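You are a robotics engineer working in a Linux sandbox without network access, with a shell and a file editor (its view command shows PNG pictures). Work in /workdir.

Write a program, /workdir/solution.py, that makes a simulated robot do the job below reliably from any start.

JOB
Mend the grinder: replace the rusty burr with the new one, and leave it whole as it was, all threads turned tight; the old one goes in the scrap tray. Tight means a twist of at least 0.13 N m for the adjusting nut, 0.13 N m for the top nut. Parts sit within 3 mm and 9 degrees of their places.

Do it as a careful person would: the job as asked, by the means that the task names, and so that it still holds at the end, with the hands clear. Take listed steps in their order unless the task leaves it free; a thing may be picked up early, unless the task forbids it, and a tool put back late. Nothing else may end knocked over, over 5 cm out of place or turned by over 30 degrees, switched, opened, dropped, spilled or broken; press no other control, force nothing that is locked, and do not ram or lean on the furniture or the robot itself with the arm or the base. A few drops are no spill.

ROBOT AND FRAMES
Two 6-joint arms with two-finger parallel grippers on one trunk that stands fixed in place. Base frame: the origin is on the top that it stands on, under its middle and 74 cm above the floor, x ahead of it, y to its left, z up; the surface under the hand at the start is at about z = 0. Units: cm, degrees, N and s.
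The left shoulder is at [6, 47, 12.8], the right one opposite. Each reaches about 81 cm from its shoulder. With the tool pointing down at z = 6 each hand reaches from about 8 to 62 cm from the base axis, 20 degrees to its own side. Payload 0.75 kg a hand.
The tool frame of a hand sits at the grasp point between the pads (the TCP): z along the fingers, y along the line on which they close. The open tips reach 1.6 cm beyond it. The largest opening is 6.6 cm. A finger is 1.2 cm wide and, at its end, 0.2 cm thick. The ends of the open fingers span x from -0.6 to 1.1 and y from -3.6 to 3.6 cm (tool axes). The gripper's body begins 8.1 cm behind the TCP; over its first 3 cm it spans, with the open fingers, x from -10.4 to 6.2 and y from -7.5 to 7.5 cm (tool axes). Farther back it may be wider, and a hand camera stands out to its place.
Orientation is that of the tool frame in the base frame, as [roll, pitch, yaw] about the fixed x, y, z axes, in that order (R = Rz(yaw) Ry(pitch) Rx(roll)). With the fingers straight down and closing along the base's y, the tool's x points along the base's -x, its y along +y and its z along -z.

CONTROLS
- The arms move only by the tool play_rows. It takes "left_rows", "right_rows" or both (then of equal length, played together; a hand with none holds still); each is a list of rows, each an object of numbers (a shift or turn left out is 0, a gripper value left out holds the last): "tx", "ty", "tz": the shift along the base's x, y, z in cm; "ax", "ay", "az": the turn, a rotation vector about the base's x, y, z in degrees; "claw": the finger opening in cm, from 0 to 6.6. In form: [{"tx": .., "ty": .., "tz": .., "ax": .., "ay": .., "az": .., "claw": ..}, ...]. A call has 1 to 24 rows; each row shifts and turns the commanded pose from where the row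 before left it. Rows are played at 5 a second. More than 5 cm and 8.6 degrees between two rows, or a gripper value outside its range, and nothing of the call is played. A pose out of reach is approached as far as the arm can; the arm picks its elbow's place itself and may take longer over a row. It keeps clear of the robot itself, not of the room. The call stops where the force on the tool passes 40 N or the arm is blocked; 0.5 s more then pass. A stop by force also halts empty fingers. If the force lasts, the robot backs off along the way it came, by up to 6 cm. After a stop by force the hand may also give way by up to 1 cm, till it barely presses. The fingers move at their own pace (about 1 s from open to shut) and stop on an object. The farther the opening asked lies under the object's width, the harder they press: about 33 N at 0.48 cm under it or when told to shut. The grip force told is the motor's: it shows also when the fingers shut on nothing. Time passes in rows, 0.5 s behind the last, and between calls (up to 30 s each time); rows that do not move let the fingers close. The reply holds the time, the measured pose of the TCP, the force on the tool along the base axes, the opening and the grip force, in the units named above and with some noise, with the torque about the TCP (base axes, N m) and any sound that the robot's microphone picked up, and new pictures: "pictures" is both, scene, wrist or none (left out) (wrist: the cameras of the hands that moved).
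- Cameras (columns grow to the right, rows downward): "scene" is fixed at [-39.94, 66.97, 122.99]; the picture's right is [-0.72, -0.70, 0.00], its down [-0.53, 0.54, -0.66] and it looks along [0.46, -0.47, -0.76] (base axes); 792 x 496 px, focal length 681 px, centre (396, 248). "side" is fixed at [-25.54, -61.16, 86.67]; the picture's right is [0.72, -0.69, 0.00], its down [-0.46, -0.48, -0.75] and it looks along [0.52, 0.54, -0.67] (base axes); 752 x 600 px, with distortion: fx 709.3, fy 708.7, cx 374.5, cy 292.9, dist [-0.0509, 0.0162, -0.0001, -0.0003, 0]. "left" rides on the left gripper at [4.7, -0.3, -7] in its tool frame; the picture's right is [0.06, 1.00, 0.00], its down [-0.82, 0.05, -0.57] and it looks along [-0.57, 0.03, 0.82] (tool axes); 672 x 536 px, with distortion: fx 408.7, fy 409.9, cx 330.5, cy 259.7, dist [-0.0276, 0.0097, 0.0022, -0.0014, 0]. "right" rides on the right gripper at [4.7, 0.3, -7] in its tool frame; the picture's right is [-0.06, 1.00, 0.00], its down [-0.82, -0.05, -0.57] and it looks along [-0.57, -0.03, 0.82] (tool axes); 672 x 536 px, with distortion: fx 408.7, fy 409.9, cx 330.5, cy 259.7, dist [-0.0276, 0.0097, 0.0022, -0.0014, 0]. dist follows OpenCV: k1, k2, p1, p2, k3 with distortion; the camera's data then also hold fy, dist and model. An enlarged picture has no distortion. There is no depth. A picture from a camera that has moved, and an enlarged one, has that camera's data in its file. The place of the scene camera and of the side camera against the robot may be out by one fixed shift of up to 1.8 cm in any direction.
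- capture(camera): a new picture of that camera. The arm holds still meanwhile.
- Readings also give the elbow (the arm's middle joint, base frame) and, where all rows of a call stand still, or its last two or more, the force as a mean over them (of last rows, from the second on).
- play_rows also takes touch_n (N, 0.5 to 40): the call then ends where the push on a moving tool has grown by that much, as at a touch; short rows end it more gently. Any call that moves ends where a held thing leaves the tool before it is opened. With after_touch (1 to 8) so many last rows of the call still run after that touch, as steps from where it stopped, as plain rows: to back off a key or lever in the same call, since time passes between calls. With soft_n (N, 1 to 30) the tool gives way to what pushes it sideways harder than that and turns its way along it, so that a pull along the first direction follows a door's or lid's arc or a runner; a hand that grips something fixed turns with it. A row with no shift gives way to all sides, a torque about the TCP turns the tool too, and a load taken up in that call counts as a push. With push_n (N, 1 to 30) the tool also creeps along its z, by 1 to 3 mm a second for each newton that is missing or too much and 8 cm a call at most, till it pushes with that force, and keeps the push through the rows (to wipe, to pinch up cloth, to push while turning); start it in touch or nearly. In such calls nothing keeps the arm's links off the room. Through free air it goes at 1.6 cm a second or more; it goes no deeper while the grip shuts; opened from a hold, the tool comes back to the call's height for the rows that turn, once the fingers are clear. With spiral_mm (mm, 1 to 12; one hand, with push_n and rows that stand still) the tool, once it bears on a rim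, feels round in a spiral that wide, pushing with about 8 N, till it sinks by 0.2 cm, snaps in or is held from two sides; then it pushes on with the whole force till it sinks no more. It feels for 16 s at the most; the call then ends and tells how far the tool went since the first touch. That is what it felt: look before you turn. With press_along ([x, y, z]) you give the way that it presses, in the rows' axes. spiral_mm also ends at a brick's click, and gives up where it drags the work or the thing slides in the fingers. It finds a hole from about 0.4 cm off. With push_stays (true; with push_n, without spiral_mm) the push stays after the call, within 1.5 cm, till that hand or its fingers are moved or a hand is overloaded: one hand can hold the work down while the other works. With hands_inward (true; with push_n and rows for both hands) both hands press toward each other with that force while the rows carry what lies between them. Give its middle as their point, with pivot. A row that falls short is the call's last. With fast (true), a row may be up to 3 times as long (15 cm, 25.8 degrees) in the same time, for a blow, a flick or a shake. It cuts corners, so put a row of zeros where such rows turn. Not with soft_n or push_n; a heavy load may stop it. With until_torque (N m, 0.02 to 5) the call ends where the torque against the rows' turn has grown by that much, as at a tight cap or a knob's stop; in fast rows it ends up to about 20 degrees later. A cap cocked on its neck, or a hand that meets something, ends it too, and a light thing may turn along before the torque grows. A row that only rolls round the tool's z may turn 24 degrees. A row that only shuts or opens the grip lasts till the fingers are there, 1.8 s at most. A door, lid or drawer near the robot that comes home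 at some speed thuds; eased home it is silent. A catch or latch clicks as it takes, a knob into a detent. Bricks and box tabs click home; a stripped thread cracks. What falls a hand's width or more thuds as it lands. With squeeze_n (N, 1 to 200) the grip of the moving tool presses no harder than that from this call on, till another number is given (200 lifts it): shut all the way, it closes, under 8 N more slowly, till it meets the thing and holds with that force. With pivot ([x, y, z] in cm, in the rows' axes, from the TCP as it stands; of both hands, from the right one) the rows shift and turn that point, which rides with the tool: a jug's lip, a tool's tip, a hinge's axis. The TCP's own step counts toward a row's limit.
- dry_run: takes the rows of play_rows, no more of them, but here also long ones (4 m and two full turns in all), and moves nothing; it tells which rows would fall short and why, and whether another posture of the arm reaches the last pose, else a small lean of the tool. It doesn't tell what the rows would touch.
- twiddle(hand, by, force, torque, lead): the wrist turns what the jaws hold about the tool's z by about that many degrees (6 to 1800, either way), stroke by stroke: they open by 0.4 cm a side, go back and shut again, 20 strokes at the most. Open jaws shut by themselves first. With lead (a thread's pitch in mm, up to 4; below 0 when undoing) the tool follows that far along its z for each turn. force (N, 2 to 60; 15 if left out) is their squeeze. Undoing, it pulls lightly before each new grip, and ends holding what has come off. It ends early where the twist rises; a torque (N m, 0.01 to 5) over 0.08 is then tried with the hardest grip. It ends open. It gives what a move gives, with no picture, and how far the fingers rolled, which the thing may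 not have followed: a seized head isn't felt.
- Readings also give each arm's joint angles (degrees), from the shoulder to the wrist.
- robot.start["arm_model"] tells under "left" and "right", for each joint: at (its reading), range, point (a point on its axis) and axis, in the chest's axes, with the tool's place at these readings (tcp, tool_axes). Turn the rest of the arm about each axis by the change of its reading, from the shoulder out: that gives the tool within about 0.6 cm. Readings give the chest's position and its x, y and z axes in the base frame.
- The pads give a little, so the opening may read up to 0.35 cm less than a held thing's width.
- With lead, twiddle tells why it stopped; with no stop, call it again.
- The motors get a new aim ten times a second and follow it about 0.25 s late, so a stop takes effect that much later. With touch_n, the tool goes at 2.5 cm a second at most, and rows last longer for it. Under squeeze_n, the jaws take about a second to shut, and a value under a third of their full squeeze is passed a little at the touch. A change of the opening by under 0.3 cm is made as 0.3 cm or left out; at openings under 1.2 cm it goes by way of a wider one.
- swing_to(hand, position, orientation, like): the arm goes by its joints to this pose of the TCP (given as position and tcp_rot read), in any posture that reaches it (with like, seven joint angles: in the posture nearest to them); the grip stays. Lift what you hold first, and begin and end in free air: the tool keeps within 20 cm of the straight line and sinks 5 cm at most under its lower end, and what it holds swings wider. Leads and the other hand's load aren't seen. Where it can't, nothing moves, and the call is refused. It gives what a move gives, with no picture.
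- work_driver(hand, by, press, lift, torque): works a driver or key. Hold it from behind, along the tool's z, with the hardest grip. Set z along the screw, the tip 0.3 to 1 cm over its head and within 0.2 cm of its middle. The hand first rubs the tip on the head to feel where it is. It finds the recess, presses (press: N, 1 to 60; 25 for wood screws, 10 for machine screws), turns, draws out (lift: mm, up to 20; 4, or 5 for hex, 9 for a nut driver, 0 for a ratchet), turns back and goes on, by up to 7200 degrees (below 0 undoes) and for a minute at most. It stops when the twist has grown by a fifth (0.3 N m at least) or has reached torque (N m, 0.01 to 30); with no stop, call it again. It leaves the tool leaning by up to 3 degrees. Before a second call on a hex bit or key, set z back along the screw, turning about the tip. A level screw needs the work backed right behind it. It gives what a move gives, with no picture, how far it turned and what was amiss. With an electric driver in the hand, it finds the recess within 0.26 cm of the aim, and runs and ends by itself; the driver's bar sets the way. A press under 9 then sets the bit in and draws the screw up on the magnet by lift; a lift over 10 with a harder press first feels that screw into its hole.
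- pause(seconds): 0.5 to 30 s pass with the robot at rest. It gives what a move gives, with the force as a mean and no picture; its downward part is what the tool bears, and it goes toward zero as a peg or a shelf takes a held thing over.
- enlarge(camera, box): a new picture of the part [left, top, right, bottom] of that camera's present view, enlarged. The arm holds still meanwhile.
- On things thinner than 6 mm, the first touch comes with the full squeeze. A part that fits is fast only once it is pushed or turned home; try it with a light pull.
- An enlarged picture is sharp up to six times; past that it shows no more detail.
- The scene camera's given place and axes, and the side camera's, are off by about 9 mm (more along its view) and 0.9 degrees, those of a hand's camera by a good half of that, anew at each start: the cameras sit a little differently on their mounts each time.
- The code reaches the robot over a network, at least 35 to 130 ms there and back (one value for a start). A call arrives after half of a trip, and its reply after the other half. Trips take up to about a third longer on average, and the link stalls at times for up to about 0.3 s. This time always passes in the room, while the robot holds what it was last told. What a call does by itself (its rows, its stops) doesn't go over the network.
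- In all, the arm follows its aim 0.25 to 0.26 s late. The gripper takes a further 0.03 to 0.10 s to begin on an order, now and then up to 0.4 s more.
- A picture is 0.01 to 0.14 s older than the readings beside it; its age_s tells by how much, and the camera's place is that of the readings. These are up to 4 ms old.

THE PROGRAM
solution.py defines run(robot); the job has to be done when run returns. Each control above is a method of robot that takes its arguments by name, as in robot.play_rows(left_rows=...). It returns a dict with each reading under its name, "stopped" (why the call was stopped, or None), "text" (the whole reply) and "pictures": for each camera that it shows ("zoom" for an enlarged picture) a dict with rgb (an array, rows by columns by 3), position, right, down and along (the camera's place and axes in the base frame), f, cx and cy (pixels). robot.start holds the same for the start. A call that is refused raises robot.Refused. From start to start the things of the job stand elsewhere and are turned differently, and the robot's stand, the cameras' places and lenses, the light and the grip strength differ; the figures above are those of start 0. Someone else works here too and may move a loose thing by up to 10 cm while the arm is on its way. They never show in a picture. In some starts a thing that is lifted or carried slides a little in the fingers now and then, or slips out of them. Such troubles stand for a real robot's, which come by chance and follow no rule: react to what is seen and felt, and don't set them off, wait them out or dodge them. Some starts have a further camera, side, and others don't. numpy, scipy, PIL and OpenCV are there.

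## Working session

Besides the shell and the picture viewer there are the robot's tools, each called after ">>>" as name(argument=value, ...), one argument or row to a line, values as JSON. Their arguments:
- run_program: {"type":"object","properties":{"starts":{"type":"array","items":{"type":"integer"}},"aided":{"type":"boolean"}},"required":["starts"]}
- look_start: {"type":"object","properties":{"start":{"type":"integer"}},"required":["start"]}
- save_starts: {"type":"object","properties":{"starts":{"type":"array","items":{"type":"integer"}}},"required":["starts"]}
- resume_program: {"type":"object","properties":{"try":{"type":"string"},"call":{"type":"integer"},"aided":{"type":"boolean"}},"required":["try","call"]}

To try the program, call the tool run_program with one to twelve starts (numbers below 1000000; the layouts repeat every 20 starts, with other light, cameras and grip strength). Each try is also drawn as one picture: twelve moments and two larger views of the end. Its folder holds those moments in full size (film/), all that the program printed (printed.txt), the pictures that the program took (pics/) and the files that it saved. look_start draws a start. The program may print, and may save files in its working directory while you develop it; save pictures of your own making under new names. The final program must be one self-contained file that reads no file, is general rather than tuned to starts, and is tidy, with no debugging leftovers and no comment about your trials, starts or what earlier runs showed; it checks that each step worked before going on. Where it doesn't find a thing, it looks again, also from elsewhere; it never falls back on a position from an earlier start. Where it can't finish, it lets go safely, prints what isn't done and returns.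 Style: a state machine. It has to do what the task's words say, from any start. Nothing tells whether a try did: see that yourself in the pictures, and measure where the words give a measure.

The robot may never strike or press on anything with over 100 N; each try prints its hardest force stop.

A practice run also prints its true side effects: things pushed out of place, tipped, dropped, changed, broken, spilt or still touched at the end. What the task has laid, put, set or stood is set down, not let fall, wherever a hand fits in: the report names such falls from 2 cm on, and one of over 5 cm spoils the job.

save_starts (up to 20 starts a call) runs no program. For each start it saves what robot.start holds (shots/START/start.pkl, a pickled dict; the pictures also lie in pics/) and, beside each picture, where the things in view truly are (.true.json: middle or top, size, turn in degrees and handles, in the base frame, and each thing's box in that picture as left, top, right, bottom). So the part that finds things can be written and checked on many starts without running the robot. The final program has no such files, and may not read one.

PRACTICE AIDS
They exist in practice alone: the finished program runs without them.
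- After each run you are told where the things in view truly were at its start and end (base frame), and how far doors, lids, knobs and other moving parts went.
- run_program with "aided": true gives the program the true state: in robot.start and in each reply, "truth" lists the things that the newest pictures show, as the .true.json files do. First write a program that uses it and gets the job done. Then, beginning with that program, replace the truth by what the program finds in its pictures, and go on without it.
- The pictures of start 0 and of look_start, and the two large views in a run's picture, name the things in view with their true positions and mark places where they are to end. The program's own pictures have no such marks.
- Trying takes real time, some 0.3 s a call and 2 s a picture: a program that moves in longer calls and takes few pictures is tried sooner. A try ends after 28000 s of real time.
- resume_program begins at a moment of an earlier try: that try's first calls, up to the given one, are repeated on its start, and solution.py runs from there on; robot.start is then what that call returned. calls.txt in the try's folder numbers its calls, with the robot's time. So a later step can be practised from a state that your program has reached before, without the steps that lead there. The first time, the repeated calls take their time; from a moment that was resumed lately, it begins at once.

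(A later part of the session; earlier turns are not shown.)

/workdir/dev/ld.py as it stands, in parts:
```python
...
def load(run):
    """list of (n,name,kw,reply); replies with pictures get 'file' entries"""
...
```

```bash
cd /workdir && cat src/e_calib.py src/f_scene.py src/g_plan.py
```

```text
# ---------------------------------------------------------------- calibration

class Calibration:
    """Kalman filter over both arms' joint offsets and camera mounts and the grinder's place."""

    def __init__(self, arms):
        self.arms = arms
        self.mounts = [arm.mount for arm in arms]
        self.state = np.zeros(27)
        self.covariance = spread(*[1.2, 1.5, 2, 3, 2.5, 4, 0.05, 0.05, 0.06, 0.15, 0.15, 0.15] * 2, 2, 2, 10)
        self.postures = [arm.q for arm in arms]

    @property
    def grinder(self):
        return upright(*self.state[24:26], 0, self.state[26])

    def place_grinder(self, pose, sigma):
        self.state[24:] = *pose[:2, 3], yaw_of(pose)
        self.covariance[24:], self.covariance[:, 24:] = 0, 0
        self.loosen(sigma, 4 * sigma)

    def loosen(self, shift, turn):
        """The grinder may have been moved by about that much."""
        self.covariance[24:, 24:] += spread(shift, shift, turn)

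    def set_mount(self, arm, mount):
        self.mounts[self.arms.index(arm)] = arm.mount = mount

    def camera(self, arm, state):
        k = self.arms.index(arm)
        own = state[12 * k:12 * k + 12]
        return arm.forward(arm.q + own[:6]) @ self.mounts[k] @ frame(own[6:9], own[9:])

    def expected(self, arm, state):
        return inv(self.camera(arm, state)) @ upright(*state[24:26], 0, state[26])

    def predict(self, arm):
        """The grinder's pose in the arm's camera, and its covariance."""
        k = self.arms.index(arm)
        travel = np.minimum(np.abs(arm.q - self.postures[k]) / 30, 1)
        self.covariance[12 * k:12 * k + 6, 12 * k:12 * k + 6] += np.diag(0.03 ** 2 + 0.08 ** 2 * travel)
        self.postures[k] = arm.q
        pose = self.expected(arm, self.state)
        slopes = jacobian(lambda x: twist_of(inv(pose) @ self.expected(arm, x)), self.state)
        return pose, slopes @ self.covariance @ slopes.T

    def update(self, arm, fit):
        weight = inv(np.eye(6) + fit.information @ spread(0.01, 0.01, 0.02, 0.05, 0.05, 0.1)) @ fit.information
        prior, state = inv(self.covariance), self.state.copy()

        def misfit(x):
            return twist_of(inv(fit.pose) @ self.expected(arm, x))

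        for _ in range(2):
            slopes = jacobian(misfit, state)
            normal = prior + slopes.T @ weight @ slopes
            state -= np.linalg.solve(normal, prior @ (state - self.state) + slopes.T @ weight @ misfit(state))
        self.state, self.covariance = state, inv(normal)
        for k, each in enumerate(self.arms):
            own = state[12 * k:12 * k + 12]
            each.offsets, each.mount = own[:6], self.mounts[k] @ frame(own[6:9], own[9:])


# ---------------------------------------------------------------- what is where

MIDDLE, EXTENT = np.array([20.0, 0.0]), 45      # the part of the table that is mapped
CELLS = lattice(MIDDLE, EXTENT, 1)


class Shot(namedtuple('Shot', 'arm q view front')):
    """A hand camera's picture with the arm's posture and what was in the hand."""

    @property
    def camera(self):
        return self.arm.forward(self.q + self.arm.offsets) @ self.arm.mount


class Scene:
    """What is known of the grinder, the loose things and the table, and how it is found out."""

    def __init__(self, arms):
        self.calibration = Calibration(arms)
        self.stack = {name: PARTS[name].seat for name in ['rusty burr', *UPPER_PARTS]}
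        self.lying = {name: upright(*MIDDLE) for name in ('tray', 'burr')}
        self.missing = set(self.lying)
        self.held = None
        self.bare = None

    @property
    def grinder(self):
        return self.calibration.grinder

    @property
    def top(self):
        return [None, *self.stack][-1]

    def on_shaft(self, z, yaw=0.0):
        return self.grinder @ upright(0, 0, z, yaw)

    def front(self, arm):
        """What rides in front of the arm's camera."""
        held = [] if arm.hold is None else [(shape_of(self.held), inv(arm.mount) @ arm.hold)]
        return [*held, arm.hand()]

    def shoot(self, arm):
        return Shot(arm, arm.q, arm.look(), self.front(arm))

    def obstacles(self, *without):
        solids = TRUNK + placed(grinder_shape(self.stack), self.grinder)
        for name in set(self.lying) - self.missing - set(without):
            solids += placed(shape_of(name), self.lying[name])
        return columns(solids)

    # ---- the first survey

    def fit_mount(self, arm, shots):
        """Finds how the camera sits on the hand from the fingers, which alone stay dark in all its pictures."""
        view = copy(shots[0].view)
        view.rgb = np.max([shot.view.rgb for shot in shots], 0)
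        fit = best(Fit(view, *arm.hand(), spread(0.5, 0.5, 0.6, 0.3, 0.3, 0.3), reach) for reach in (70, 40))
        if not sound(fit, 0.85):
            raise Trouble(f'the {arm.side} fingers are not to be made out')
        self.calibration.set_mount(arm, inv(fit.pose))

    def guess_grinder(self, views):
        """Places the grinder where most of the (view, camera) pairs show a red patch as large as its cover."""
        places = [place for view, camera in views for area, place in red_patches(view, camera, 11.5)
                  if 35 < area < 110 and np.abs(place - MIDDLE).max() < EXTENT]
        if not places:
            raise Trouble('the grinder is not in sight')
        groups = [[other for other in places if norm(other - place) < 6] for place in places]
        self.calibration.place_grinder(upright(*np.median(max(groups, key=len), 0)), 3)

    def calibrate(self, arm, first):
        """Takes a picture of the grinder at rest and learns the arm's errors from it."""
        shot = self.shoot(arm)
        fit = self.match(shot, grinder_shape(self.stack), 7, 48 if first else 18)
        if first:
            self.calibration.place_grinder(shot.camera @ fit.pose, 3)
        self.calibration.update(arm, fit)
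        return shot

    def find_crank(self, shots):
        """Turns the grinder's frame by quarters till its x runs along the crank."""
        def evidence(yaw):
            total = 0
            for shot in shots:
                grinder = inv(shot.camera) @ self.grinder
                fit = Fit(shot.view, PARTS['crank'].shape, grinder @ upright(0, 0, self.stack['crank'], yaw),
                          spread(0.1, 0.1, 0.1, 1, 1, 2), 6, [(BODY, grinder)], shot.front)
                total += (fit.hit - 0.5).sum()
            return total

        self.calibration.state[-1] += max((0, 90, 180, 270), key=evidence)

    def chart(self, shots):
        """Marks the cells that show the table's own colour in any picture, or are taken up by known things."""
        bare = cKDTree(self.obstacles()[:, :2]).query(CELLS)[0] < 4
        for arm in self.calibration.arms:
            cells, colours = [], []
            for shot in (shot for shot in shots if shot.arm is arm):
                seen = apply(inv(shot.camera), np.c_[CELLS, np.zeros(len(CELLS))])
                pixels = shot.view.project(seen)
                near = norm(CELLS - shot.camera[:2, 3], axis=1) < EXTENT
                cells.append(np.flatnonzero(shot.view.inside(pixels, 3) & (seen[:, 2] > 5) & near))
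                colours.append(shot.view.sample(pixels[cells[-1]] + lattice((0, 0), 2, 2)[:, None]).mean(0))
            cells, colours = np.concatenate(cells), log_colour(np.concatenate(colours))
            off = colours - np.median(colours[likeness(colours, 'black') < 0.35], 0)
            bare[cells[(norm(off[:, 1:], axis=1) < 0.06) & (np.abs(off[:, 0]) < 0.3)]] = True
        self.bare = binary_closing(bare.reshape(2 * EXTENT + 1, -1), np.ones((3, 3)))

    def bar(self, place):
        self.bare &= (norm(CELLS - place, axis=1) > 4).reshape(self.bare.shape)

    # ---- the grinder

    def match(self, shot, solids, reach, swing):
        """Fits the grinder where it is expected or, failing that, within that reach and swing of there."""
        pose, covariance = self.calibration.predict(shot.arm)
        covariance = 4 * covariance + spread(0.1, 0.1, 0.1, 0.3, 0.3, 0.5)
        fits = [Fit(shot.view, solids, pose, covariance, 12, before=shot.front)]
        if not sound(best(fits, 60), 0.75):
            yaws = yaw_of(self.grinder) + np.arange(-swing, swing + 1, 6)
            poses = sweep(shot.view, shot.camera, solids, self.grinder[:3, 3], reach, yaws, shot.front)
            fits += [Fit(shot.view, solids, inv(shot.camera) @ pose, spread(1, 1, 1, 4, 4, 4), 18, before=shot.front)
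                     for pose in poses[:4]]
        fit = best(fits, 60)
        if not sound(fit, 0.6):
            raise Trouble('the grinder is not where it was')
        return fit

    def sight(self, arm, unsure=None, reach=3, swing=12):
        """Looks at the grinder and corrects its place against the arm."""
        shot = self.shoot(arm)
        fit = self.match(shot, grinder_shape(self.stack, unsure), reach, swing)
        change = twist_of(inv(self.grinder) @ shot.camera @ fit.pose)
        self.calibration.loosen(0.03 + 0.5 * norm(change[:2]), 0.1 + 0.5 * abs(change[5]))
        self.calibration.update(arm, fit)
        return shot

    def gauge(self, arm):
        """Looks at the grinder and measures how high its top part sits. False if the part is not on the shaft."""
        name, part = self.top, PARTS[self.top]
        shot = self.sight(arm, unsure=name)
        grinder = inv(shot.camera) @ self.grinder
        below = grinder_shape({other: z for other, z in self.stack.items() if other != name})

        def fit_at(z):
            return Fit(shot.view, part.shape, grinder @ upright(0, 0, z), spread(0.04, 0.04, 0.3, 2, 3, 6), 8,
                       [(below, grinder)], [(shaft_above(z + part.height), grinder), *shot.front])

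        fit = best([fit_at(self.stack[name])])
        if not sound(fit, 0.7):
            fit = best(map(fit_at, [self.stack[name], *np.arange(part.seat, CLEAR, 0.4)]))
        if sound(fit, 0.5):
            self.stack[name] = (inv(grinder) @ fit.pose)[2, 3]
        return sound(fit, 0.5)

    def rise(self, arm):
        """How far the grinder is off the table."""
        shot = self.shoot(arm)
        pose, covariance = self.calibration.predict(arm)
        fit = best(Fit(shot.view, grinder_shape(self.stack), pose @ upright(0, 0, z),
                       4 * covariance + spread(0.2, 0.2, 0.3, 1, 1, 1), 10, before=shot.front) for z in (0, 0.6))
        return (inv(pose) @ fit.pose)[2, 3] if sound(fit, 0.5) else 0.0

    def open_view(self, arm, tool):
        """The nearest pose beside the given one from which the held part leaves enough of the grinder in view."""
        def shown(pose):
            grinder = grinder_shape(self.stack), inv(pose @ arm.mount) @ self.grinder
            return Outline(arm.lens, [grinder, *self.front(arm)], traced=[0]).weight.sum()

        poses = [tool] + [shifted(tool, (*(y * heading(facing(tool) + 90)), 0)) for y in (5, -5, 8, -8, 11, -11)]
        poses.sort(key=lambda pose: (-min(shown(pose), 150), round(norm((pose - tool)[:2, 3])), -arm.spare(pose)))
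        return next(pose for pose in poses if pose is tool or arm.allows(pose))

    # ---- loose things

    def spot(self, name, shot, reach, support):
        """Takes the thing to lie where the picture shows it, within reach of its last place. False if it doesn't."""
        shape, period, last = shape_of(name), period_of(name), self.lying[name]
        front = shot.front + [(grinder_shape(self.stack), inv(shot.camera) @ self.grinder)] * (reach > 15)
        step = min(22.5, 70 / radius_of(shape))
        yaws = yaw_of(last) + np.arange(-period / 2, period / 2 + 1, step)
        others = [pose[:2, 3] for other, pose in self.lying.items() if other not in (name, 'tray', *self.missing)]
        poses = [pose for pose in sweep(shot.view, shot.camera, shape, last[:3, 3], reach, yaws, front)
                 if name == 'tray' or all(norm(pose[:2, 3] - place) > 2 for place in others)]
        fit = best((Fit(shot.view, shape, inv(shot.camera) @ pose, spread(0.4, 0.4, 0.25, 0.5, 0.5, 10), 7,
                        before=front) for pose in poses[:4]), least=10 * radius_of(shape))
        if sound(fit, support):
            self.lying[name] = levelled(shot.camera @ fit.pose)
            self.missing.discard(name)
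        return sound(fit, support)

    def locate(self, arm, name):
        """Finds a thing on the table under the hand, and tells how far its edge is from where it was thought to be."""
        shot, last = self.shoot(arm), self.lying[name]
        if not (self.spot(name, shot, 2, 0.65) or self.spot(name, shot, 12, 0.75)):
            self.missing.add(name)
            raise Trouble(f'the {name} is not where it was')
        change = twist_of(inv(last) @ self.lying[name])
        return norm(change[:2]) + np.radians(abs(change[5])) * radius_of(shape_of(name))

    def measure_hold(self, arm, closely=False):
        """Measures how the part sits in the fingers."""
        part = PARTS[self.held]
        if not arm.grips(part.width):
            raise Trouble(f'the {self.held} is not held as it should be')
        view, prior = arm.look(), spread(0.3, 0.3, 0.3, 4, 4, 4)

        def fit_after(x=0.0, z=0.0, tilt=0.0):
            slide = frame(PADS + (x, 0, z), (0, tilt, 0)) @ frame(-PADS)
            return Fit(view, part.shape, inv(arm.mount) @ slide @ arm.hold, prior, 14, before=[arm.hand()])

        fit = best([fit_after()])
        if not sound(fit, 0.75):
            fit = best(fit_after(x, z, tilt) for x in (0, -0.5, 0.5) for z in (0, 0.5) for tilt in (0, -12, 12))
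        if sound(fit, 0.5) and closely:
            half = view.size / 5
            middle = np.clip(view.project(apply(fit.pose, (0, 0, 0.7 * part.height))), half, view.size - half)
            fit = best([Fit(arm.look([*(middle - half), *(middle + half)]), part.shape, fit.pose,
                            inv(inv(prior) + 0.3 * fit.information), 8, before=[arm.hand()])])
        if sound(fit, 0.5):
            arm.hold = arm.mount @ fit.pose

    def take(self, arm, name, pose):
        self.held, arm.hold = name, inv(arm.pose) @ pose
        self.stack.pop(name, None)
        self.lying.pop(name, None)

    def let_go(self, arm):
        """The name and the pose of the part that leaves the hand."""
        name, pose = self.held, arm.pose @ arm.hold
        self.held = arm.hold = None
        return name, pose


# ---------------------------------------------------------------- choosing grips and places

SPARE_OPENING = 1.4     # how much wider than a part the fingers stand on their way round it
DETOUR = 6.0            # the awkwardness that is worth handing a part to the other arm


class Planner:
    """Weighs the ways to hold, fit and put down one part by how awkward they are for an arm."""

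    def __init__(self, scene, name):
        self.scene, self.name, self.part = scene, name, PARTS[name]
        self.obstacles = scene.obstacles(name, *['tray'] * (name == 'rusty burr'))
        self.room = distance_transform_edt(scene.bare) - distance_transform_edt(~scene.bare)

    def room_at(self, points):
        """How far these places are from whatever is not known to be bare table."""
        return map_coordinates(self.room, (points[:, :2] - MIDDLE + EXTENT).T[::-1], order=1, mode='nearest')

    def strain(self, arm, tool, on_table=True):
        """Infinite where the pose is out of reach or the hand would strike something."""
        if not arm.reaches(tool):
            return np.inf
        balls = arm.balls(tool, self.part.width + SPARE_OPENING)
        low = balls[balls[:, 2] - balls[:, 3] < TRAVEL]
        cost = (arm.attitude(tool)[2] / 160) ** 2 + tilt_of(tool) / 6 + 0.2 * max(0, 4 - arm.spare(tool))
        cost += 0.1 * np.clip(low[:, 3] + 2 - self.room_at(low), 0, 10).max(initial=0)
        if not on_table:
            return cost
        apart = balls[:, None, :3] - self.obstacles
        apart[..., 2] = np.maximum(apart[..., 2], 0)
        clearance = (norm(apart, axis=2).min(1) - balls[:, 3]).min()
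        return cost + max(0, 2.5 - clearance) ** 2 if clearance > 0.3 else np.inf

    def holds(self):
        """Poses of the part in the hand, each with its drawback. The crank's arm is best kept in view."""
        leans = (0, 4, 8, 12, -6, -12) if self.part.tips > 1 else (0, 4)
        faces = np.arange(-45, 46, 15) if self.part.period == 360 else np.arange(0, 360, 15)
        for face in faces:
            for lean in leans:
                tool = pointing_down((0, 0, self.part.tips + TIPS - PADS[2]), face, lean) @ frame(-PADS)
                yield inv(tool), abs(face) / 40 * (self.part.period == 360)

    def along_shaft(self, arm, hold, yaw):
        tools = [self.scene.on_shaft(z, yaw) @ inv(hold) for z in (CLEAR, self.part.seat)]
        return max(self.strain(arm, tool, False) for tool in tools) if arm.reaches(tools[0]) else np.inf

    def goal(self, arm, hold):
        """The cost and the yaw of the best way to bring the held part to where it is to end, turned as it was."""
        if self.name == 'rusty burr':
            middle = self.scene.lying['tray'][:2, 3]
            return min((self.strain(arm, upright(*middle, TRAY_FLOOR, yaw) @ inv(hold)), yaw)
                       for yaw in range(0, 360, 30))
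        turned = 1.5 * (self.name in ('collar', 'cover'))
        return min((self.along_shaft(arm, hold, yaw) + turned * (yaw != 0), yaw)
                   for yaw in range(0, 360, self.part.period or 30))

    def lift_off(self, arm):
        """The best hold for taking the part off the shaft."""
        options = [(self.along_shaft(arm, hold, 0) + drawback, hold) for hold, drawback in self.holds()]
        options = sorted((option for option in options if option[0] < np.inf), key=lambda option: option[0])
        if not options:
            raise Trouble(f'the {self.name} is out of reach')
        if self.name == 'rusty burr':
            options = [(cost + min(self.goal(arm, hold)[0], DETOUR), hold) for cost, hold in options[:30]]
        return min(options, key=lambda option: option[0])[1]

    def pick_ups(self, arms, detour):
        """Arms and holds for taking the part from the table, best first."""
        options = []
        for arm in arms:
            for hold, drawback in self.holds():
                cost = self.strain(arm, self.scene.lying[self.name] @ inv(hold)) + drawback
                options += [(cost + min(self.goal(arm, hold)[0], detour), arm, hold)] if cost < np.inf else []
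        return [(arm, hold) for cost, arm, hold in sorted(options, key=lambda option: option[0]) if cost < np.inf]

    def parkings(self, arm, partner=None):
        """Poses on bare table for the held part, best first; with a partner, only those that it reaches too."""
        spots = lattice(MIDDLE, EXTENT, 2)
        spots = spots[(spots[:, 0] > 0) & (self.room_at(spots) > 3)]
        stretch = np.max([norm(spots - each.shoulder[:2], axis=1) for each in (arm, partner or arm)], 0)
        remoteness = 0.06 * np.abs(stretch - 33) + 0.02 * norm(spots - self.scene.grinder[:2, 3], axis=1)
        others, foot = cKDTree(self.scene.obstacles()[:, :2]), columns(self.part.shape)
        upright_holds = [hold for hold, _ in self.holds() if tilt_of(hold) < 1][::2]
        options = []
        for k in np.argsort(remoteness):
            if len(options) > 8 and remoteness[k] > min(cost for cost, _ in options):
                break
            here = []
            for yaw in range(0, 360, 45):
                pose = upright(*spots[k], 0, yaw)
                taken = apply(pose, foot)
                gap = min(others.query(taken[:, :2])[0].min(), self.room_at(taken).min())
                if gap > 3:
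                    here.append((0.3 * max(0, 7 - gap) + self.strain(arm, pose @ inv(arm.hold)), pose))
            cost, pose = min(here, key=lambda option: option[0], default=(np.inf, None))
            if partner and cost < np.inf:
                cost += min(self.strain(partner, pose @ inv(hold)) for hold in upright_holds)
            options += [(cost + remoteness[k], pose)] if cost < np.inf else []
        return [pose for _, pose in sorted(options, key=lambda option: option[0])]
```

```bash
cd /workdir && cat dev/mk.sh dev/rec.py dev/base2.py dev/ld.py dev/gm.py
```

```text
#!/bin/bash
# mk.sh eN
cd /workdir
cat src/[a-e]_*.py dev/rec.py dev/base2.py dev/$1.py > solution.py
python -m py_compile solution.py
import pickle as _pk, time as _time
class Rec:
    """dev wrapper: logs every call and reply"""
    def __init__(s, robot):
        s._r=robot; s.Refused=robot.Refused; s.start=robot.start; s.log=[]; s.n=0
        s._add('start',{},robot.start)
    def _add(s,name,kw,r):
        q={k:v for k,v in r.items() if k!='pictures'}
        q['pictures']={c:{k:v for k,v in p.items() if k!='rgb'} for c,p in (r.get('pictures') or {}).items()}
        s.log.append((s.n,name,kw,q))
        with open('log.pkl','ab') as f: _pk.dump(s.log[-1],f)
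    def __getattr__(s,name):
        f=getattr(s._r,name)
        def g(**kw):
            s.n+=1
            t0=_time.time(); r=f(**kw); r['real']=_time.time()-t0; s._add(name,kw,r); return r
        return g
def truth(r): return {t['name']:t for t in r.get('truth',[])}
def show(A,t=''):
    P=A.pose; print(t,'t',A.reply['time'],'p',P[:3,3],'face %.1f tilt %.1f'%(facing(P),tilt_of(P)),'F',A.force,'M',A.moment,'w',A.opening,A.reply[A.side+'_grip_force'],A.reply['stopped'] or '')
def extra(r):
    return ' | '.join(l for l in r['text'].split('\n') if not l.startswith(('left_','right_','chest','time','left joints','right joints')))
import pickle,glob,json,os,cv2,numpy as np
from scipy.spatial.transform import Rotation as Rot
np.set_printoptions(precision=3,suppress=True,linewidth=170)
def load(run):
    """list of (n,name,kw,reply); replies with pictures get 'file' entries"""
    L=[]
    with open(f'{run}/log.pkl','rb') as f:
        while True:
            try: L.append(pickle.load(f))
            except EOFError: break
    files=sorted(glob.glob(f'{run}/pics/*.png'),key=lambda f:int(os.path.basename(f).split('_')[0]))
    by={}
    for f in files: by.setdefault(os.path.basename(f)[:-4].split('_')[1],[]).append(f)
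    for c,fs in by.items():
        rs=[r['pictures'][c] for n,name,kw,r in L if c in r['pictures']]
        for p,f in zip(rs[::-1],fs[::-1]): p['file']=f
    last={}
    for n,name,kw,r in L:
        if 'left_position' in r: last=r
        r['state']=last
    return L
def pic(p):
    q=dict(p); q['rgb']=cv2.imread(p['file'])[:,:,::-1].copy(); return q
def toolT(r,side):
    T=np.eye(4); T[:3,:3]=Rot.from_euler('xyz',r[side+'_tcp_rot'],degrees=True).as_matrix(); T[:3,3]=r[side+'_position']; return T
def camT(p):
    T=np.eye(4); U,_,V=np.linalg.svd(np.c_[p['right'],p['down'],p['along']]); T[:3,:3]=U@V; T[:3,3]=p['position']; return T
import sys; sys.path.insert(0,'/workdir/dev')
from ld import *
for f in ('a_geom','b_model','c_vision'): exec(open(f'/workdir/src/{f}.py').read())
def draw(view,bodies,k=1.0,fit=None,gamma=.7):
    im=cv2.resize((255*(view.rgb.clip(0,255)/255)**gamma).astype(np.uint8),None,fx=k,fy=k,interpolation=cv2.INTER_CUBIC)
    if bodies:
        o=Outline(view,bodies)
        for p in o.pixels: cv2.circle(im,tuple(np.round(((p+.5)*k-.5)*8).astype(int).tolist()),6,(0,255,255),-1,cv2.LINE_AA,3)
    for f in ([] if fit is None else fit if isinstance(fit,list) else [fit]):
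      if f.outline is not None:
        for p,h in zip(f.outline.pixels,f.hit): cv2.circle(im,tuple(np.round(((p+.5)*k-.5)*8).astype(int).tolist()),7,(0,255,0) if h else (255,0,255),-1,cv2.LINE_AA,3)
    return im
def sheet(ims,cols,w,out='/workdir/v/a.jpg',asp=.8):
    o=[]
    for im in ims:
        h=int(w*asp); s=min(w/im.shape[1],h/im.shape[0]); im=cv2.resize(im,None,fx=s,fy=s,interpolation=cv2.INTER_AREA)
        c=np.zeros((h,w,3),np.uint8); c[:im.shape[0],:im.shape[1]]=im[:h,:w]; o.append(c)
    while len(o)%cols: o.append(o[0]*0)
    cv2.imwrite(out,np.vstack([np.hstack(o[j:j+cols]) for j in range(0,len(o),cols)])[:,:,::-1],[1,90])
G0=dict(bw=6.8,bz0=.25,bz1=.7,xw=5.75,tw=6.5,tz0=6.4,tz1=6.8,hr=5.0,hz=9.7,cr=5.0,cz1=10.6,c2r=3.9,c2z=11.8,ar=2.06,nr=1.23,nz=18.7,kx=8.4,ky=0,kr=1.2,kz0=18.6,kz1=19.4,hub=1.25)
def gmodel(g):
    g=type('G',(),g)
    return [Solid('foot','wood',block((g.bw,g.bz0),(g.bw,g.bz1),corner=.25)),
            Solid('box','wood',block((g.xw,.9),(g.xw,6.2)),0),
            Solid('plate','wood',block((g.tw,g.tz0),(g.tw,g.tz1),corner=.25)),
            Solid('hopper','iron',lathe((2.8,7.2),(g.hr,g.hz),(g.hr,10.3))),
            Solid('cover','red',lathe((g.cr,10.3),(g.cr,g.cz1),(g.c2r,g.c2z),(1.3,12.7))),
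            Solid('hub','red',lathe((g.hub,12.6),(g.hub,14)),0),
            Solid('adj','brass',lathe((g.ar,14),(g.ar,15.1))),
            Solid('collar','blue',lathe((1.4,15.1),(1.4,16))),
            Solid('crankhub','iron',lathe((1.3,16),(1.3,17.4))),
            Solid('top','brass',lathe((g.nr,17.4),(g.nr,g.nz),(.9,19.15),(.4,19.38))),
            Solid('knob','wood',lathe((.6,16.8),(g.kr,g.kz0),(g.kr,g.kz1),(.7,19.85),at=(g.kx,g.ky)))]
if __name__=='__main__':
    ims=[]
    for run,ns in(('004_start5',(51,52)),('004_start3',(53,54))):
        L=load('/workdir/runs/'+run); T={t['name']:t for t in L[0][3]['truth']}; c=T['top nut']
        W=upright(*c['centre'][:2],0,c['yaw'])
        for n in ns:
            v=View(pic(L[n][3]['pictures']['zoom'])); m=gmodel(G0)
            P=inv(v.read)@W
            red=(v.rgb[...,0]>2.2*v.rgb[...,1])&(v.rgb[...,0]>90); nn,lab,st,cen=cv2.connectedComponentsWithStats(red.astype(np.uint8)); 
            if n in(51,53):
                u=cen[1+st[1:,4].argmax()]; q=apply(P,[0,0,11.2]); d=(u-v.project(q))*q[2]/v.f; P=frame((*d,0))@P
                f=Fit(v,m,P,[1,1,1,.5,.5,1],25); P0=f.pose
            else: f=Fit(v,m,P0,[.1,.1,.1,.1,.1,.1],6)
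            print(f.support,twist_of(inv(P)@f.pose)); ims.append(draw(v,None,1,f))
    sheet(ims,2,792,asp=.7)
```

```bash
cd /workdir && cat dev/e14.py dev/e13.py dev/e12.py dev/e11.py dev/base3.py dev/t1.py && ls runs && ls runs/021_start0 && cat shots/0/pics/*scene*.true.json | head -c 2500
```

```text
def run(robot):
    robot=Rec(robot); arms=[Arm(robot,'left'),Arm(robot,'right')]; T=truth(robot.start)
    for A,s in zip(arms,(1,-1)):
        at=(13,24*s,30)
        for k,f in enumerate((-130,-60,10)):
            if k: A.spin(70*s)
            else: A.glide(pointing_down(at,f*s))
            T.update(truth(robot.capture(camera=A.side))); show(A,'survey')
    rest=[A.pose for A in arms]
    c=np.array(T['top nut']['centre'][:2])
    near=min(arms,key=lambda A:norm(A.shoulder[:2]-c))
    for A,s in zip(arms,(1,-1)):
        if A is not near: A.glide(pointing_down((28,45*s,31),0))
    for A in (near,arms[near is arms[0]]):
        s=1 if A.side=='left' else -1; o=A.outward(c); far=max(0,norm(A.shoulder[:2]-c)-55)
        for roll,back,z in ((0,8,29),(-70,5,26),(70,5,26)):
            A.glide(pointing_down([*(c-back*heading(o+roll/(1+far/5))-far*heading(o)),z],o+roll/(1+far/5))); A.look(); show(A,'cal')
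        for name,key in(('burr','centre'),('boxmill scrap','top')):
            p=np.array(T[name][key][:2])
            if A is not min(arms,key=lambda A:norm(A.shoulder[:2]-p)): continue
            o=A.outward(p); A.glide(pointing_down([*(p-3*heading(o)),26],o)); A.look(); show(A,name)
            if norm(p-c)>17 and norm(p)>15:
                A.glide(pointing_down([*(p-2*heading(o)),12],o)); A.look(); A.look((180,20,500,275)); A.spin(50); A.look(); A.glide(pointing_down([*(p-3*heading(o)),26],o))
            elif name=='burr':
                C=A.forward(A.aim)
                for f in range(-90,91,30):
                    G=pointing_down([*p,4],f); w=turn_of(G@inv(C)); d=G[:3,3]-C[:3,3]
                    r=robot.dry_run(**{A.side+'_rows':[dict(tx=d[0],ty=d[1],ax=w[0],ay=w[1],az=w[2]),dict(tz=d[2])]}); print(f,{k:v for k,v in r.items() if k!='pictures'})
        A.glide(pointing_down((28,45*s,31),0)); show(A,'rest')
def run(robot):
    robot=Rec(robot)
    A,cal,stack=setup(robot,'left'); c=cal.grinder[:2,3]; o=A.outward(c)
    A.grip(3.8)
    T=pointing_down([*c,22],o); A.glide(T); A.settle(T); sight(A,cal,stack); c=cal.grinder[:2,3]
    T=pointing_down([*c,19.15],o); A.creep(T); sight(A,cal,stack); c=cal.grinder[:2,3]; A.settle(pointing_down([*c,19.15],o)); A.grip(0); show(A,'shut')
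    def rep(t):
        k=truth(robot.capture(camera='left')); n,g=k['top nut'],k['grinder']
        print(t,'q6 %.1f e6 %.2f'%(A.q[5],(A.aim-A.q)[5]),'Mz',A.moment[2],'Fz',A.force[2],'nut',n['yaw'],n['foot_top_z'][0],'gr',g['yaw'],g['centre'][:2],g['tilt'],extra(A.reply)[12:200])
    def step(by,n=1,**o):
        base=A.aim-A.sag
        return A.play([base+np.eye(6)[5]*by*(k+1)/n for k in range(n)],free=False,**o)
    A.spin(0.1,free=False); rep('start')
    for k in range(10): step(1.5); rep('undo')
    for k in range(4): step(6); rep('undo')
    step(60,4); rep('undo')
    q=A.solve(shifted(A.pose,(0,0,-.15)),A.q+A.offsets)-A.offsets; A.play([q],free=False); rep('press')
    step(-55,10); rep('do')
    for k in range(22): step(-3); rep('do')
    for k in range(8): step(1.5); rep('undo')
    step(100,6); rep('undo')
    print(step(-140,24,until_torque=.15)); rep('until')
    for k in range(4): step(-2); rep('do')
def run(robot):
    robot=Rec(robot); arms,cal,kw=unsnap(robot); A=arms[0]; stack=list(SEAT)[1:]
    t=tr(robot,'top nut','grinder',cam='left'); z=t['top nut']['foot_top_z'][0]
    def stroke(by,dz,pace=23,**o):
        T=shifted(A.pose,(0,0,-dz)); q=A.solve(T,A.q+A.offsets)-A.offsets; n=int(abs(by)/pace)+1
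        return A.play([q+np.eye(6)[5]*by*k/n for k in range(n+1)],free=False,**o)
    for s in range(8):
        A.grip(3.8); A.spin(160-A.q[5]); SEAT['top nut']=z
        sight(A,cal,stack); c=cal.grinder[:2,3]
        T=pointing_down([*c,z+1.75],facing(A.pose)); A.settle(T,.06,.15)
        A.grip(0); show(A,'shut')
        if s==6: snap(robot,cal)
        st=stroke(-320,.2,23 if s<6 else 6,until_torque=.1); show(A,'  spun'); print('  e',A.aim-A.q,extra(A.reply))
        t=tr(robot,'top nut','grinder',cam='left'); z=t['top nut']['foot_top_z'][0]; cal.loosen(.05,.5)
        if st: break
    snap(robot,cal)
    for k in range(14):
        A.play([A.aim-A.sag+np.eye(6)[5]*-1.5],free=False); show(A,'  step'); print('  e',A.aim-A.q,extra(A.reply)); tr(robot,'top nut','grinder',cam='left')
    for k in range(12):
        A.play([A.aim-A.sag+np.eye(6)[5]*1.5],free=False); show(A,'  undo'); print('  e',A.aim-A.q,extra(A.reply)); tr(robot,'top nut','grinder',cam='left')
def views(robot,A,xy,z,half):
    xy=np.array(xy); o=A.outward(xy)
    for roll,back,h in((0,5,z+4),(70,2,z+5),(-70,0,z+7)):
        A.glide(pointing_down([*(xy-back*heading(o+roll)),h],o+roll)); A.look()
        q=apply(inv(A.camera),[*xy,z/2]); u=409*q[:2]/q[2]+[330,260]; k=409*half/q[2]*np.array([1.25,1]); u=np.clip(u,k,[672,536]-k); A.look((*(u-k),*(u+k)))
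    A.glide(pointing_down([*xy,16],o))
def run(robot):
    robot=Rec(robot); arms,cal,kw=unsnap(robot); A=arms[0]; stack=[]
    c=cal.grinder[:2,3]; o=A.outward(c); g=yaw_of(cal.grinder)
    take(robot,A,cal,stack,12.3,g+90,4); z=A.pose[2,3]-8.2; c=cal.grinder[:2,3]; snap(robot,cal)
    for h in (15,18,21,24):
        A.creep(pointing_down([*c,h],g+90),.7); show(A,'lift'); tr(robot,'rusty burr','grinder',cam='left')
    A.look((200,100,460,310)); snap(robot,cal)
    put(robot,A,(20,38),z,-10,up=26); tr(robot,'rusty burr',cam='left')
    tour(robot,A,cal,stack,12.5,5); zoom_on(robot,A,cal,12,8,'scene');  zoom_on(robot,A,cal,12,8,'side'); snap(robot,cal)
    for xy,z,half in(((20.3,38),3.6,3),((30.5,39.8),3.7,6),((30,29),4,6),((17.4,27.3),.9,2.2),((10.3,20.5),2,2.2),((2.5,22.5),1.1,3)):
        views(robot,A,xy,z,half)
    snap(robot,cal)
import base64 as _b64, copy as _copy
def snap(robot,cal,**kw):
    """dev: keeps the program's state for a later resume at this call"""
    arms=[{k:v for k,v in a.__dict__.items() if k not in('robot','reply')} for a in cal.arms]
    c={k:v for k,v in cal.__dict__.items() if k!='arms'}
    _pk.dump(dict(arms=arms,cal=c,kw=kw,n=robot.n),open('snap%d.pkl'%robot.n,'wb')); print('snap',robot.n)
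def unsnap(robot):
    s=_pk.loads(_b64.b64decode(SNAP)); arms=[]
    for d in s['arms']:
        a=Arm.__new__(Arm); d.setdefault('sag',d['aim']-d['q']-d.pop('slack',0)); a.__dict__.update(d); a.robot=robot; a.reply=robot.start; arms.append(a)
    cal=Calibration.__new__(Calibration); cal.__dict__.update(s['cal']); cal.arms=arms; robot.n=s['n']
    return arms,cal,s['kw']
def tr(robot,*names,cam='scene'):
    t=truth(robot.capture(camera=cam))
    for n in names:
        if n in t: print('   T',n,t[n]['centre'],t[n]['size'],'yaw',t[n]['yaw'],'tilt',t[n]['tilt'],t[n]['foot_top_z'])
        else: print('   T',n,'not seen')
    return t
def zoom_on(robot,A,cal,z,half,cam=None):
    """zoomed picture round the shaft at that height"""
    if cam is None:
        q=apply(inv(A.camera)@cal.grinder,[0,0,z]); f,c,size=409,np.array([330,260]),np.array([672,536])
    else:
        p=robot.capture(camera=cam)['pictures'][cam]; v=View(p); q=apply(inv(v.read)@cal.grinder,[0,0,z]); f,c,size=v.f,v.centre,v.size
    u=f*q[:2]/q[2]+c; h=f*half/q[2]*np.array([size[0]/size[1],1]); u=np.clip(u,h,size-h)
    return robot.enlarge(camera=cam or A.side,box=[int(b) for b in(*(u-h),*(u+h))])
def put(robot,A,xy,z,yaw,up=25,op=5):
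    P=A.pose; A.glide(pointing_down([*P[:2,3],up],facing(P)))
    A.glide(pointing_down([*xy,up],yaw)); A.glide(pointing_down([*xy,z+1.5],yaw)); A.creep(pointing_down([*xy,z],yaw),free=False); show(A,'put')
    A.grip(op); A.glide(pointing_down([*xy,z+5],yaw)); A.look(); A.glide(pointing_down([*xy,up],yaw))
def tour(robot,A,cal,stack,z,half):
    c=cal.grinder[:2,3]; o=A.outward(c)
    for roll,back,h,lean in((0,9,z+3,0),(60,5,z+7,0),(-70,1,max(z+5,21.5),0)):
        A.glide(pointing_down([*A.pose[:2,3],25],facing(A.pose))); T=pointing_down([*(c-back*heading(o+roll)),max(h,21.5)],o+roll,lean); A.glide(shifted(T,(0,0,2))); A.glide(T)
        sight(A,cal,stack); zoom_on(robot,A,cal,z,half)
    A.glide(pointing_down([*c,25],o))
def take(robot,A,cal,stack,z,yaw,op):
    c=cal.grinder[:2,3]; A.grip(op); T=pointing_down([*c,22],yaw); A.glide(T); A.settle(T,.1,.3); sight(A,cal,stack); c=cal.grinder[:2,3]
    T=pointing_down([*c,z],yaw); A.creep(T,1); A.settle(T,.08,.1); A.look(); A.grip(0); show(A,'shut'); A.look()
import sys,time; sys.path.insert(0,'/workdir/dev')
from gm import *
for f in('d_arm','e_calib'): exec(open(f'/workdir/src/{f}.py').read())
np.set_printoptions(precision=2)
def replay(s):
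    L=load(f'/workdir/runs/021_start{s}')
    class R: start=L[0][3]
    for c,p in R.start['pictures'].items(): p['rgb']=pic(p)['rgb']
    arms={k:Arm(R,k) for k in('left','right')}; T={}; shots=[]
    for n,name,kw,r in L:
        T.update({t['name']:t for t in r.get('truth',[])})
        if name in('capture','enlarge'): shots.append((arms[kw['camera']],r['state'],list(r['pictures'].values())[0]))
    return arms,T,shots,R.start
STACK=['rusty burr']+UPPER_PARTS; H={n:PARTS[n].seat for n in PARTS}
def calibrated(s,verbose=True):
    arms,T,shots,start=replay(s); cal=Calibration(list(arms.values())); c=T['top nut']
    for A in arms.values():
        V=[View(pic(p)) for a,st,p in shots[:6] if a is A]; v=V[0]; v.rgb=np.max([x.rgb for x in V],0)
        f=Fit(v,fingers(6.6),inv(A.mount),spread(.5,.5,.6,.3,.3,.3),70); assert f.support>.95
        cal.set_mount(A,inv(f.pose))
    B=[]
    for a,st,p in shots[:6]: a.note(st); B+=blobs(View(pic(p)),a.camera,'red',11.5,25,140)
    for k in('scene','side'):
        if k in start['pictures']: v=View(start['pictures'][k]); B+=blobs(v,v.read,'red',11.5,25,140)
    if verbose: print(s,'red',[(round(a),np.round(p-c['centre'][:2],1).tolist()) for a,p in B])
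    guess=max(B,key=lambda b:b[0])[1]; first=True; bare=[x for x in grinder_shape({n:H[n] for n in STACK}) if x.name not in('arm','stem','knob')]
    seen=set()
    for k,(a,st,p) in enumerate(shots[6:]):
        if sum(x[0] is a for x in shots[6:6+k])>=3: continue
        a.note(st); v=View(pic(p)); t0=time.time()
        if a not in seen:
            seen.add(a); C=sweep(v,a.camera,bare,(*guess,0),6,np.arange(0,90,6),[a.hand()])
            F=[Fit(v,bare,inv(a.camera)@P,spread(1,1,1,4,4,4),18,before=[a.hand()]) for P in C[:3]]; f=max(F,key=lambda f:f.support)
            if verbose: print('  acq',np.round([x.support for x in F],2),'%.1fs'%(time.time()-t0))
            W=a.camera@f.pose; k4=round(wrap(c['yaw']-yaw_of(W))/90); f=Fit(v,bare,f.pose@upright(0,0,0,90*k4),spread(1,1,1,4,4,4),4,before=[a.hand()])
            if first: cal.place_grinder(a.camera@f.pose,3); first=False
        else:
            P,C=cal.predict(a); f=Fit(v,grinder_shape({n:H[n] for n in STACK}),P,4*C+spread(.1,.1,.1,.3,.3,.3),10,before=[a.hand()])
        P,C=cal.predict(a); cal.update(a,f); guess=cal.grinder[:2,3]
        if verbose: print('  ',a.side,'%.2f'%f.support,len(f.hit),twist_of(inv(P@frame((0,0,15)))@f.pose@frame((0,0,15))),cal.state[24:]-[*c['centre'][:2],c['yaw']],a.offsets)
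    return arms,T,shots,cal
if __name__=='__main__':
    for s in map(int,sys.argv[1:]): calibrated(s)
002_start13
003_start3
004_start3
004_start5
005_start3
006_start3
006_start5
007_start3
008_start3
009_start3
010_start3
011_start3
012_start3
013_start3
014_start3
015_start3
016_start3
017_start3
018_start3
019_start3
020_start3
021_start0
021_start1
021_start13
021_start14
021_start4
021_start6
021_start8
021_start9
calls.txt
film
film.png
log.pkl
pics
printed.txt
solution.py
{"time_s": 0.0, "things": [{"name": "grinder", "centre": [15.9, 7.7, 9.3], "size": [13.6, 14.2, 18.6], "yaw": -92.0, "tilt": 0, "foot_top_z": [0.0, 18.6], "box": [355, 288, 445, 361]}, {"name": "burr", "centre": [11.8, -3.3, 1.8], "size": [3.5, 3.5, 3.6], "yaw": 29.0, "tilt": 0, "foot_top_z": [0.0, 3.6], "box": [442, 291, 458, 312]}, {"name": "hopper cover", "centre": [16.2, 7.6, 12.2], "size": [10.0, 10.0, 3.7], "yaw": -92.0, "tilt": 0, "foot_top_z": [10.3, 14.0], "box": [375, 274, 425, 314]}, {"name": "locking collar", "centre": [16.2, 7.6, 15.5], "size": [2.8, 2.8, 0.9], "yaw": -92.0, "tilt": 0, "foot_top_z": [15.1, 16.0], "box": [393, 279, 407, 286]}, {"name": "grinder crank", "centre": [16.0, 3.4, 17.9], "size": [11.1, 2.6, 3.9], "yaw": -92.0, "tilt": 0, "foot_top_z": [16.0, 19.9], "box": [393, 239, 438, 283]}, {"name": "adjusting nut", "centre": [16.2, 7.6, 14.6], "size": [4.2, 4.2, 1.1], "yaw": -92.0, "tilt": 0, "foot_top_z": [14.0, 15.1], "box": [389, 274, 411, 293]}, {"name": "top nut", "centre": [16.2, 7.6, 18.4], "size": [2.5, 2.5, 2.0], "yaw": -92.0, "tilt": 0, "foot_top_z": [17.4, 19.4], "box": [393, 264, 407, 278]}, {"name": "boxmill scrap", "top": [14.9, -13.3, 0.4], "size": [10.4, 10.4], "yaw": -94.0}, {"name": "leaflet", "centre": [35.8, 32.9, 13.3], "size": [42.0, 19.3, 26.5],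 "yaw": -87.0, "tilt": 0, "foot_top_z": [0.0, 26.5], "box": [102, 203, 351, 439]}]}
```

View /workdir/start0/pics/000_side.png

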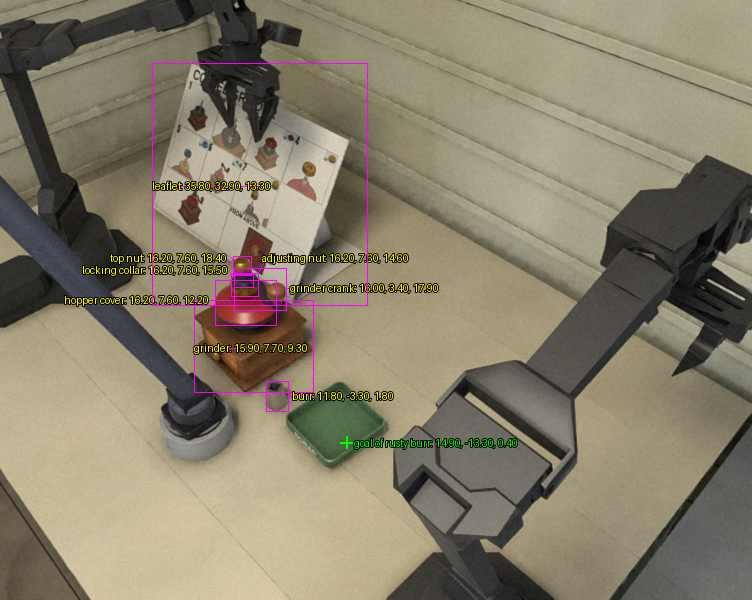

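```bash
cd /workdir && python - <<'E'
import json,glob,numpy as np,cv2
S=4.0
ims=[]
for s in range(20):
    T={}
    for f in glob.glob(f'shots/{s}/pics/*.true.json'):
        for t in json.load(open(f))['things']: T[t['name']]=t
    im=np.full((440,360,3),255,np.uint8)
    P=lambda p:(int(180-p[1]*3),int(330-p[0]*3))
    def rect(c,sz,yaw,col):
        a=np.radians(yaw); R=np.array([[np.cos(a),-np.sin(a)],[np.sin(a),np.cos(a)]])
        pts=[P(np.array(c[:2])+R@(np.array(d)*sz[:2]/2)) for d in((1,1),(1,-1),(-1,-1),(-1,1))]
        cv2.polylines(im,[np.array(pts)],True,col,1)
    for n,col in(('leaflet',(0,0,255)),('grinder',(0,80,160)),('boxmill scrap',(0,160,0)),('burr',(0,0,0)),('grinder crank',(255,0,0))):
        if n in T: rect(T[n].get('centre',T[n].get('top')),np.array(T[n]['size']),T[n]['yaw'],col)
    for p in((0,0),(6,47),(6,-47)): cv2.circle(im,P(p),15,(0,0,0),1)
    cv2.putText(im,str(s),(5,20),0,.7,(0,0,0),2); cv2.rectangle(im,(0,0),(359,439),(0,0,0),1)
    ims.append(im[60:380]); l=T.get('leaflet'); print(s,l and (l['centre'],l['size'],l['yaw']))
cv2.imwrite('v/a.jpg',np.vstack([np.hstack(ims[j:j+5]) for j in range(0,20,5)]))
E
```

```text
0 ([35.8, 32.9, 13.3], [42.0, 19.3, 26.5], -87.0)
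1 ([55.3, 27.4, 13.3], [42.0, 19.3, 26.5], -100.0)
2 ([58.4, 19.9, 13.3], [42.0, 19.3, 26.5], -96.0)
3 ([53.7, 23.5, 13.3], [42.0, 19.3, 26.5], -108.0)
4 ([47.9, 35.2, 13.3], [42.0, 19.3, 26.5], -97.0)
5 ([52.0, 25.3, 13.3], [42.0, 19.3, 26.5], -98.0)
6 ([54.7, 21.2, 13.3], [42.0, 19.3, 26.5], -86.0)
7 ([47.4, 27.9, 13.3], [42.0, 19.3, 26.5], -97.0)
8 ([56.6, 40.6, 13.3], [42.0, 19.3, 26.5], -81.0)
9 ([46.0, 25.9, 13.3], [42.0, 19.3, 26.5], -97.0)
10 ([56.5, 29.7, 13.3], [42.0, 19.3, 26.5], -85.0)
11 ([59.1, 35.5, 13.3], [42.0, 19.3, 26.5], -81.0)
12 ([50.2, 23.9, 13.3], [42.0, 19.3, 26.5], -99.0)
13 ([51.7, 21.3, 13.3], [42.0, 19.3, 26.5], -78.0)
14 ([52.2, 25.6, 13.3], [42.0, 19.3, 26.5], -100.0)
15 ([61.8, 20.2, 13.3], [42.0, 19.3, 26.5], -86.0)
16 ([59.3, 26.5, 13.3], [42.0, 19.3, 26.5], -89.0)
17 ([57.4, 22.3, 13.3], [42.0, 19.3, 26.5], -86.0)
18 None
19 ([52.3, 36.2, 13.3], [42.0, 19.3, 26.5], -94.0)
```

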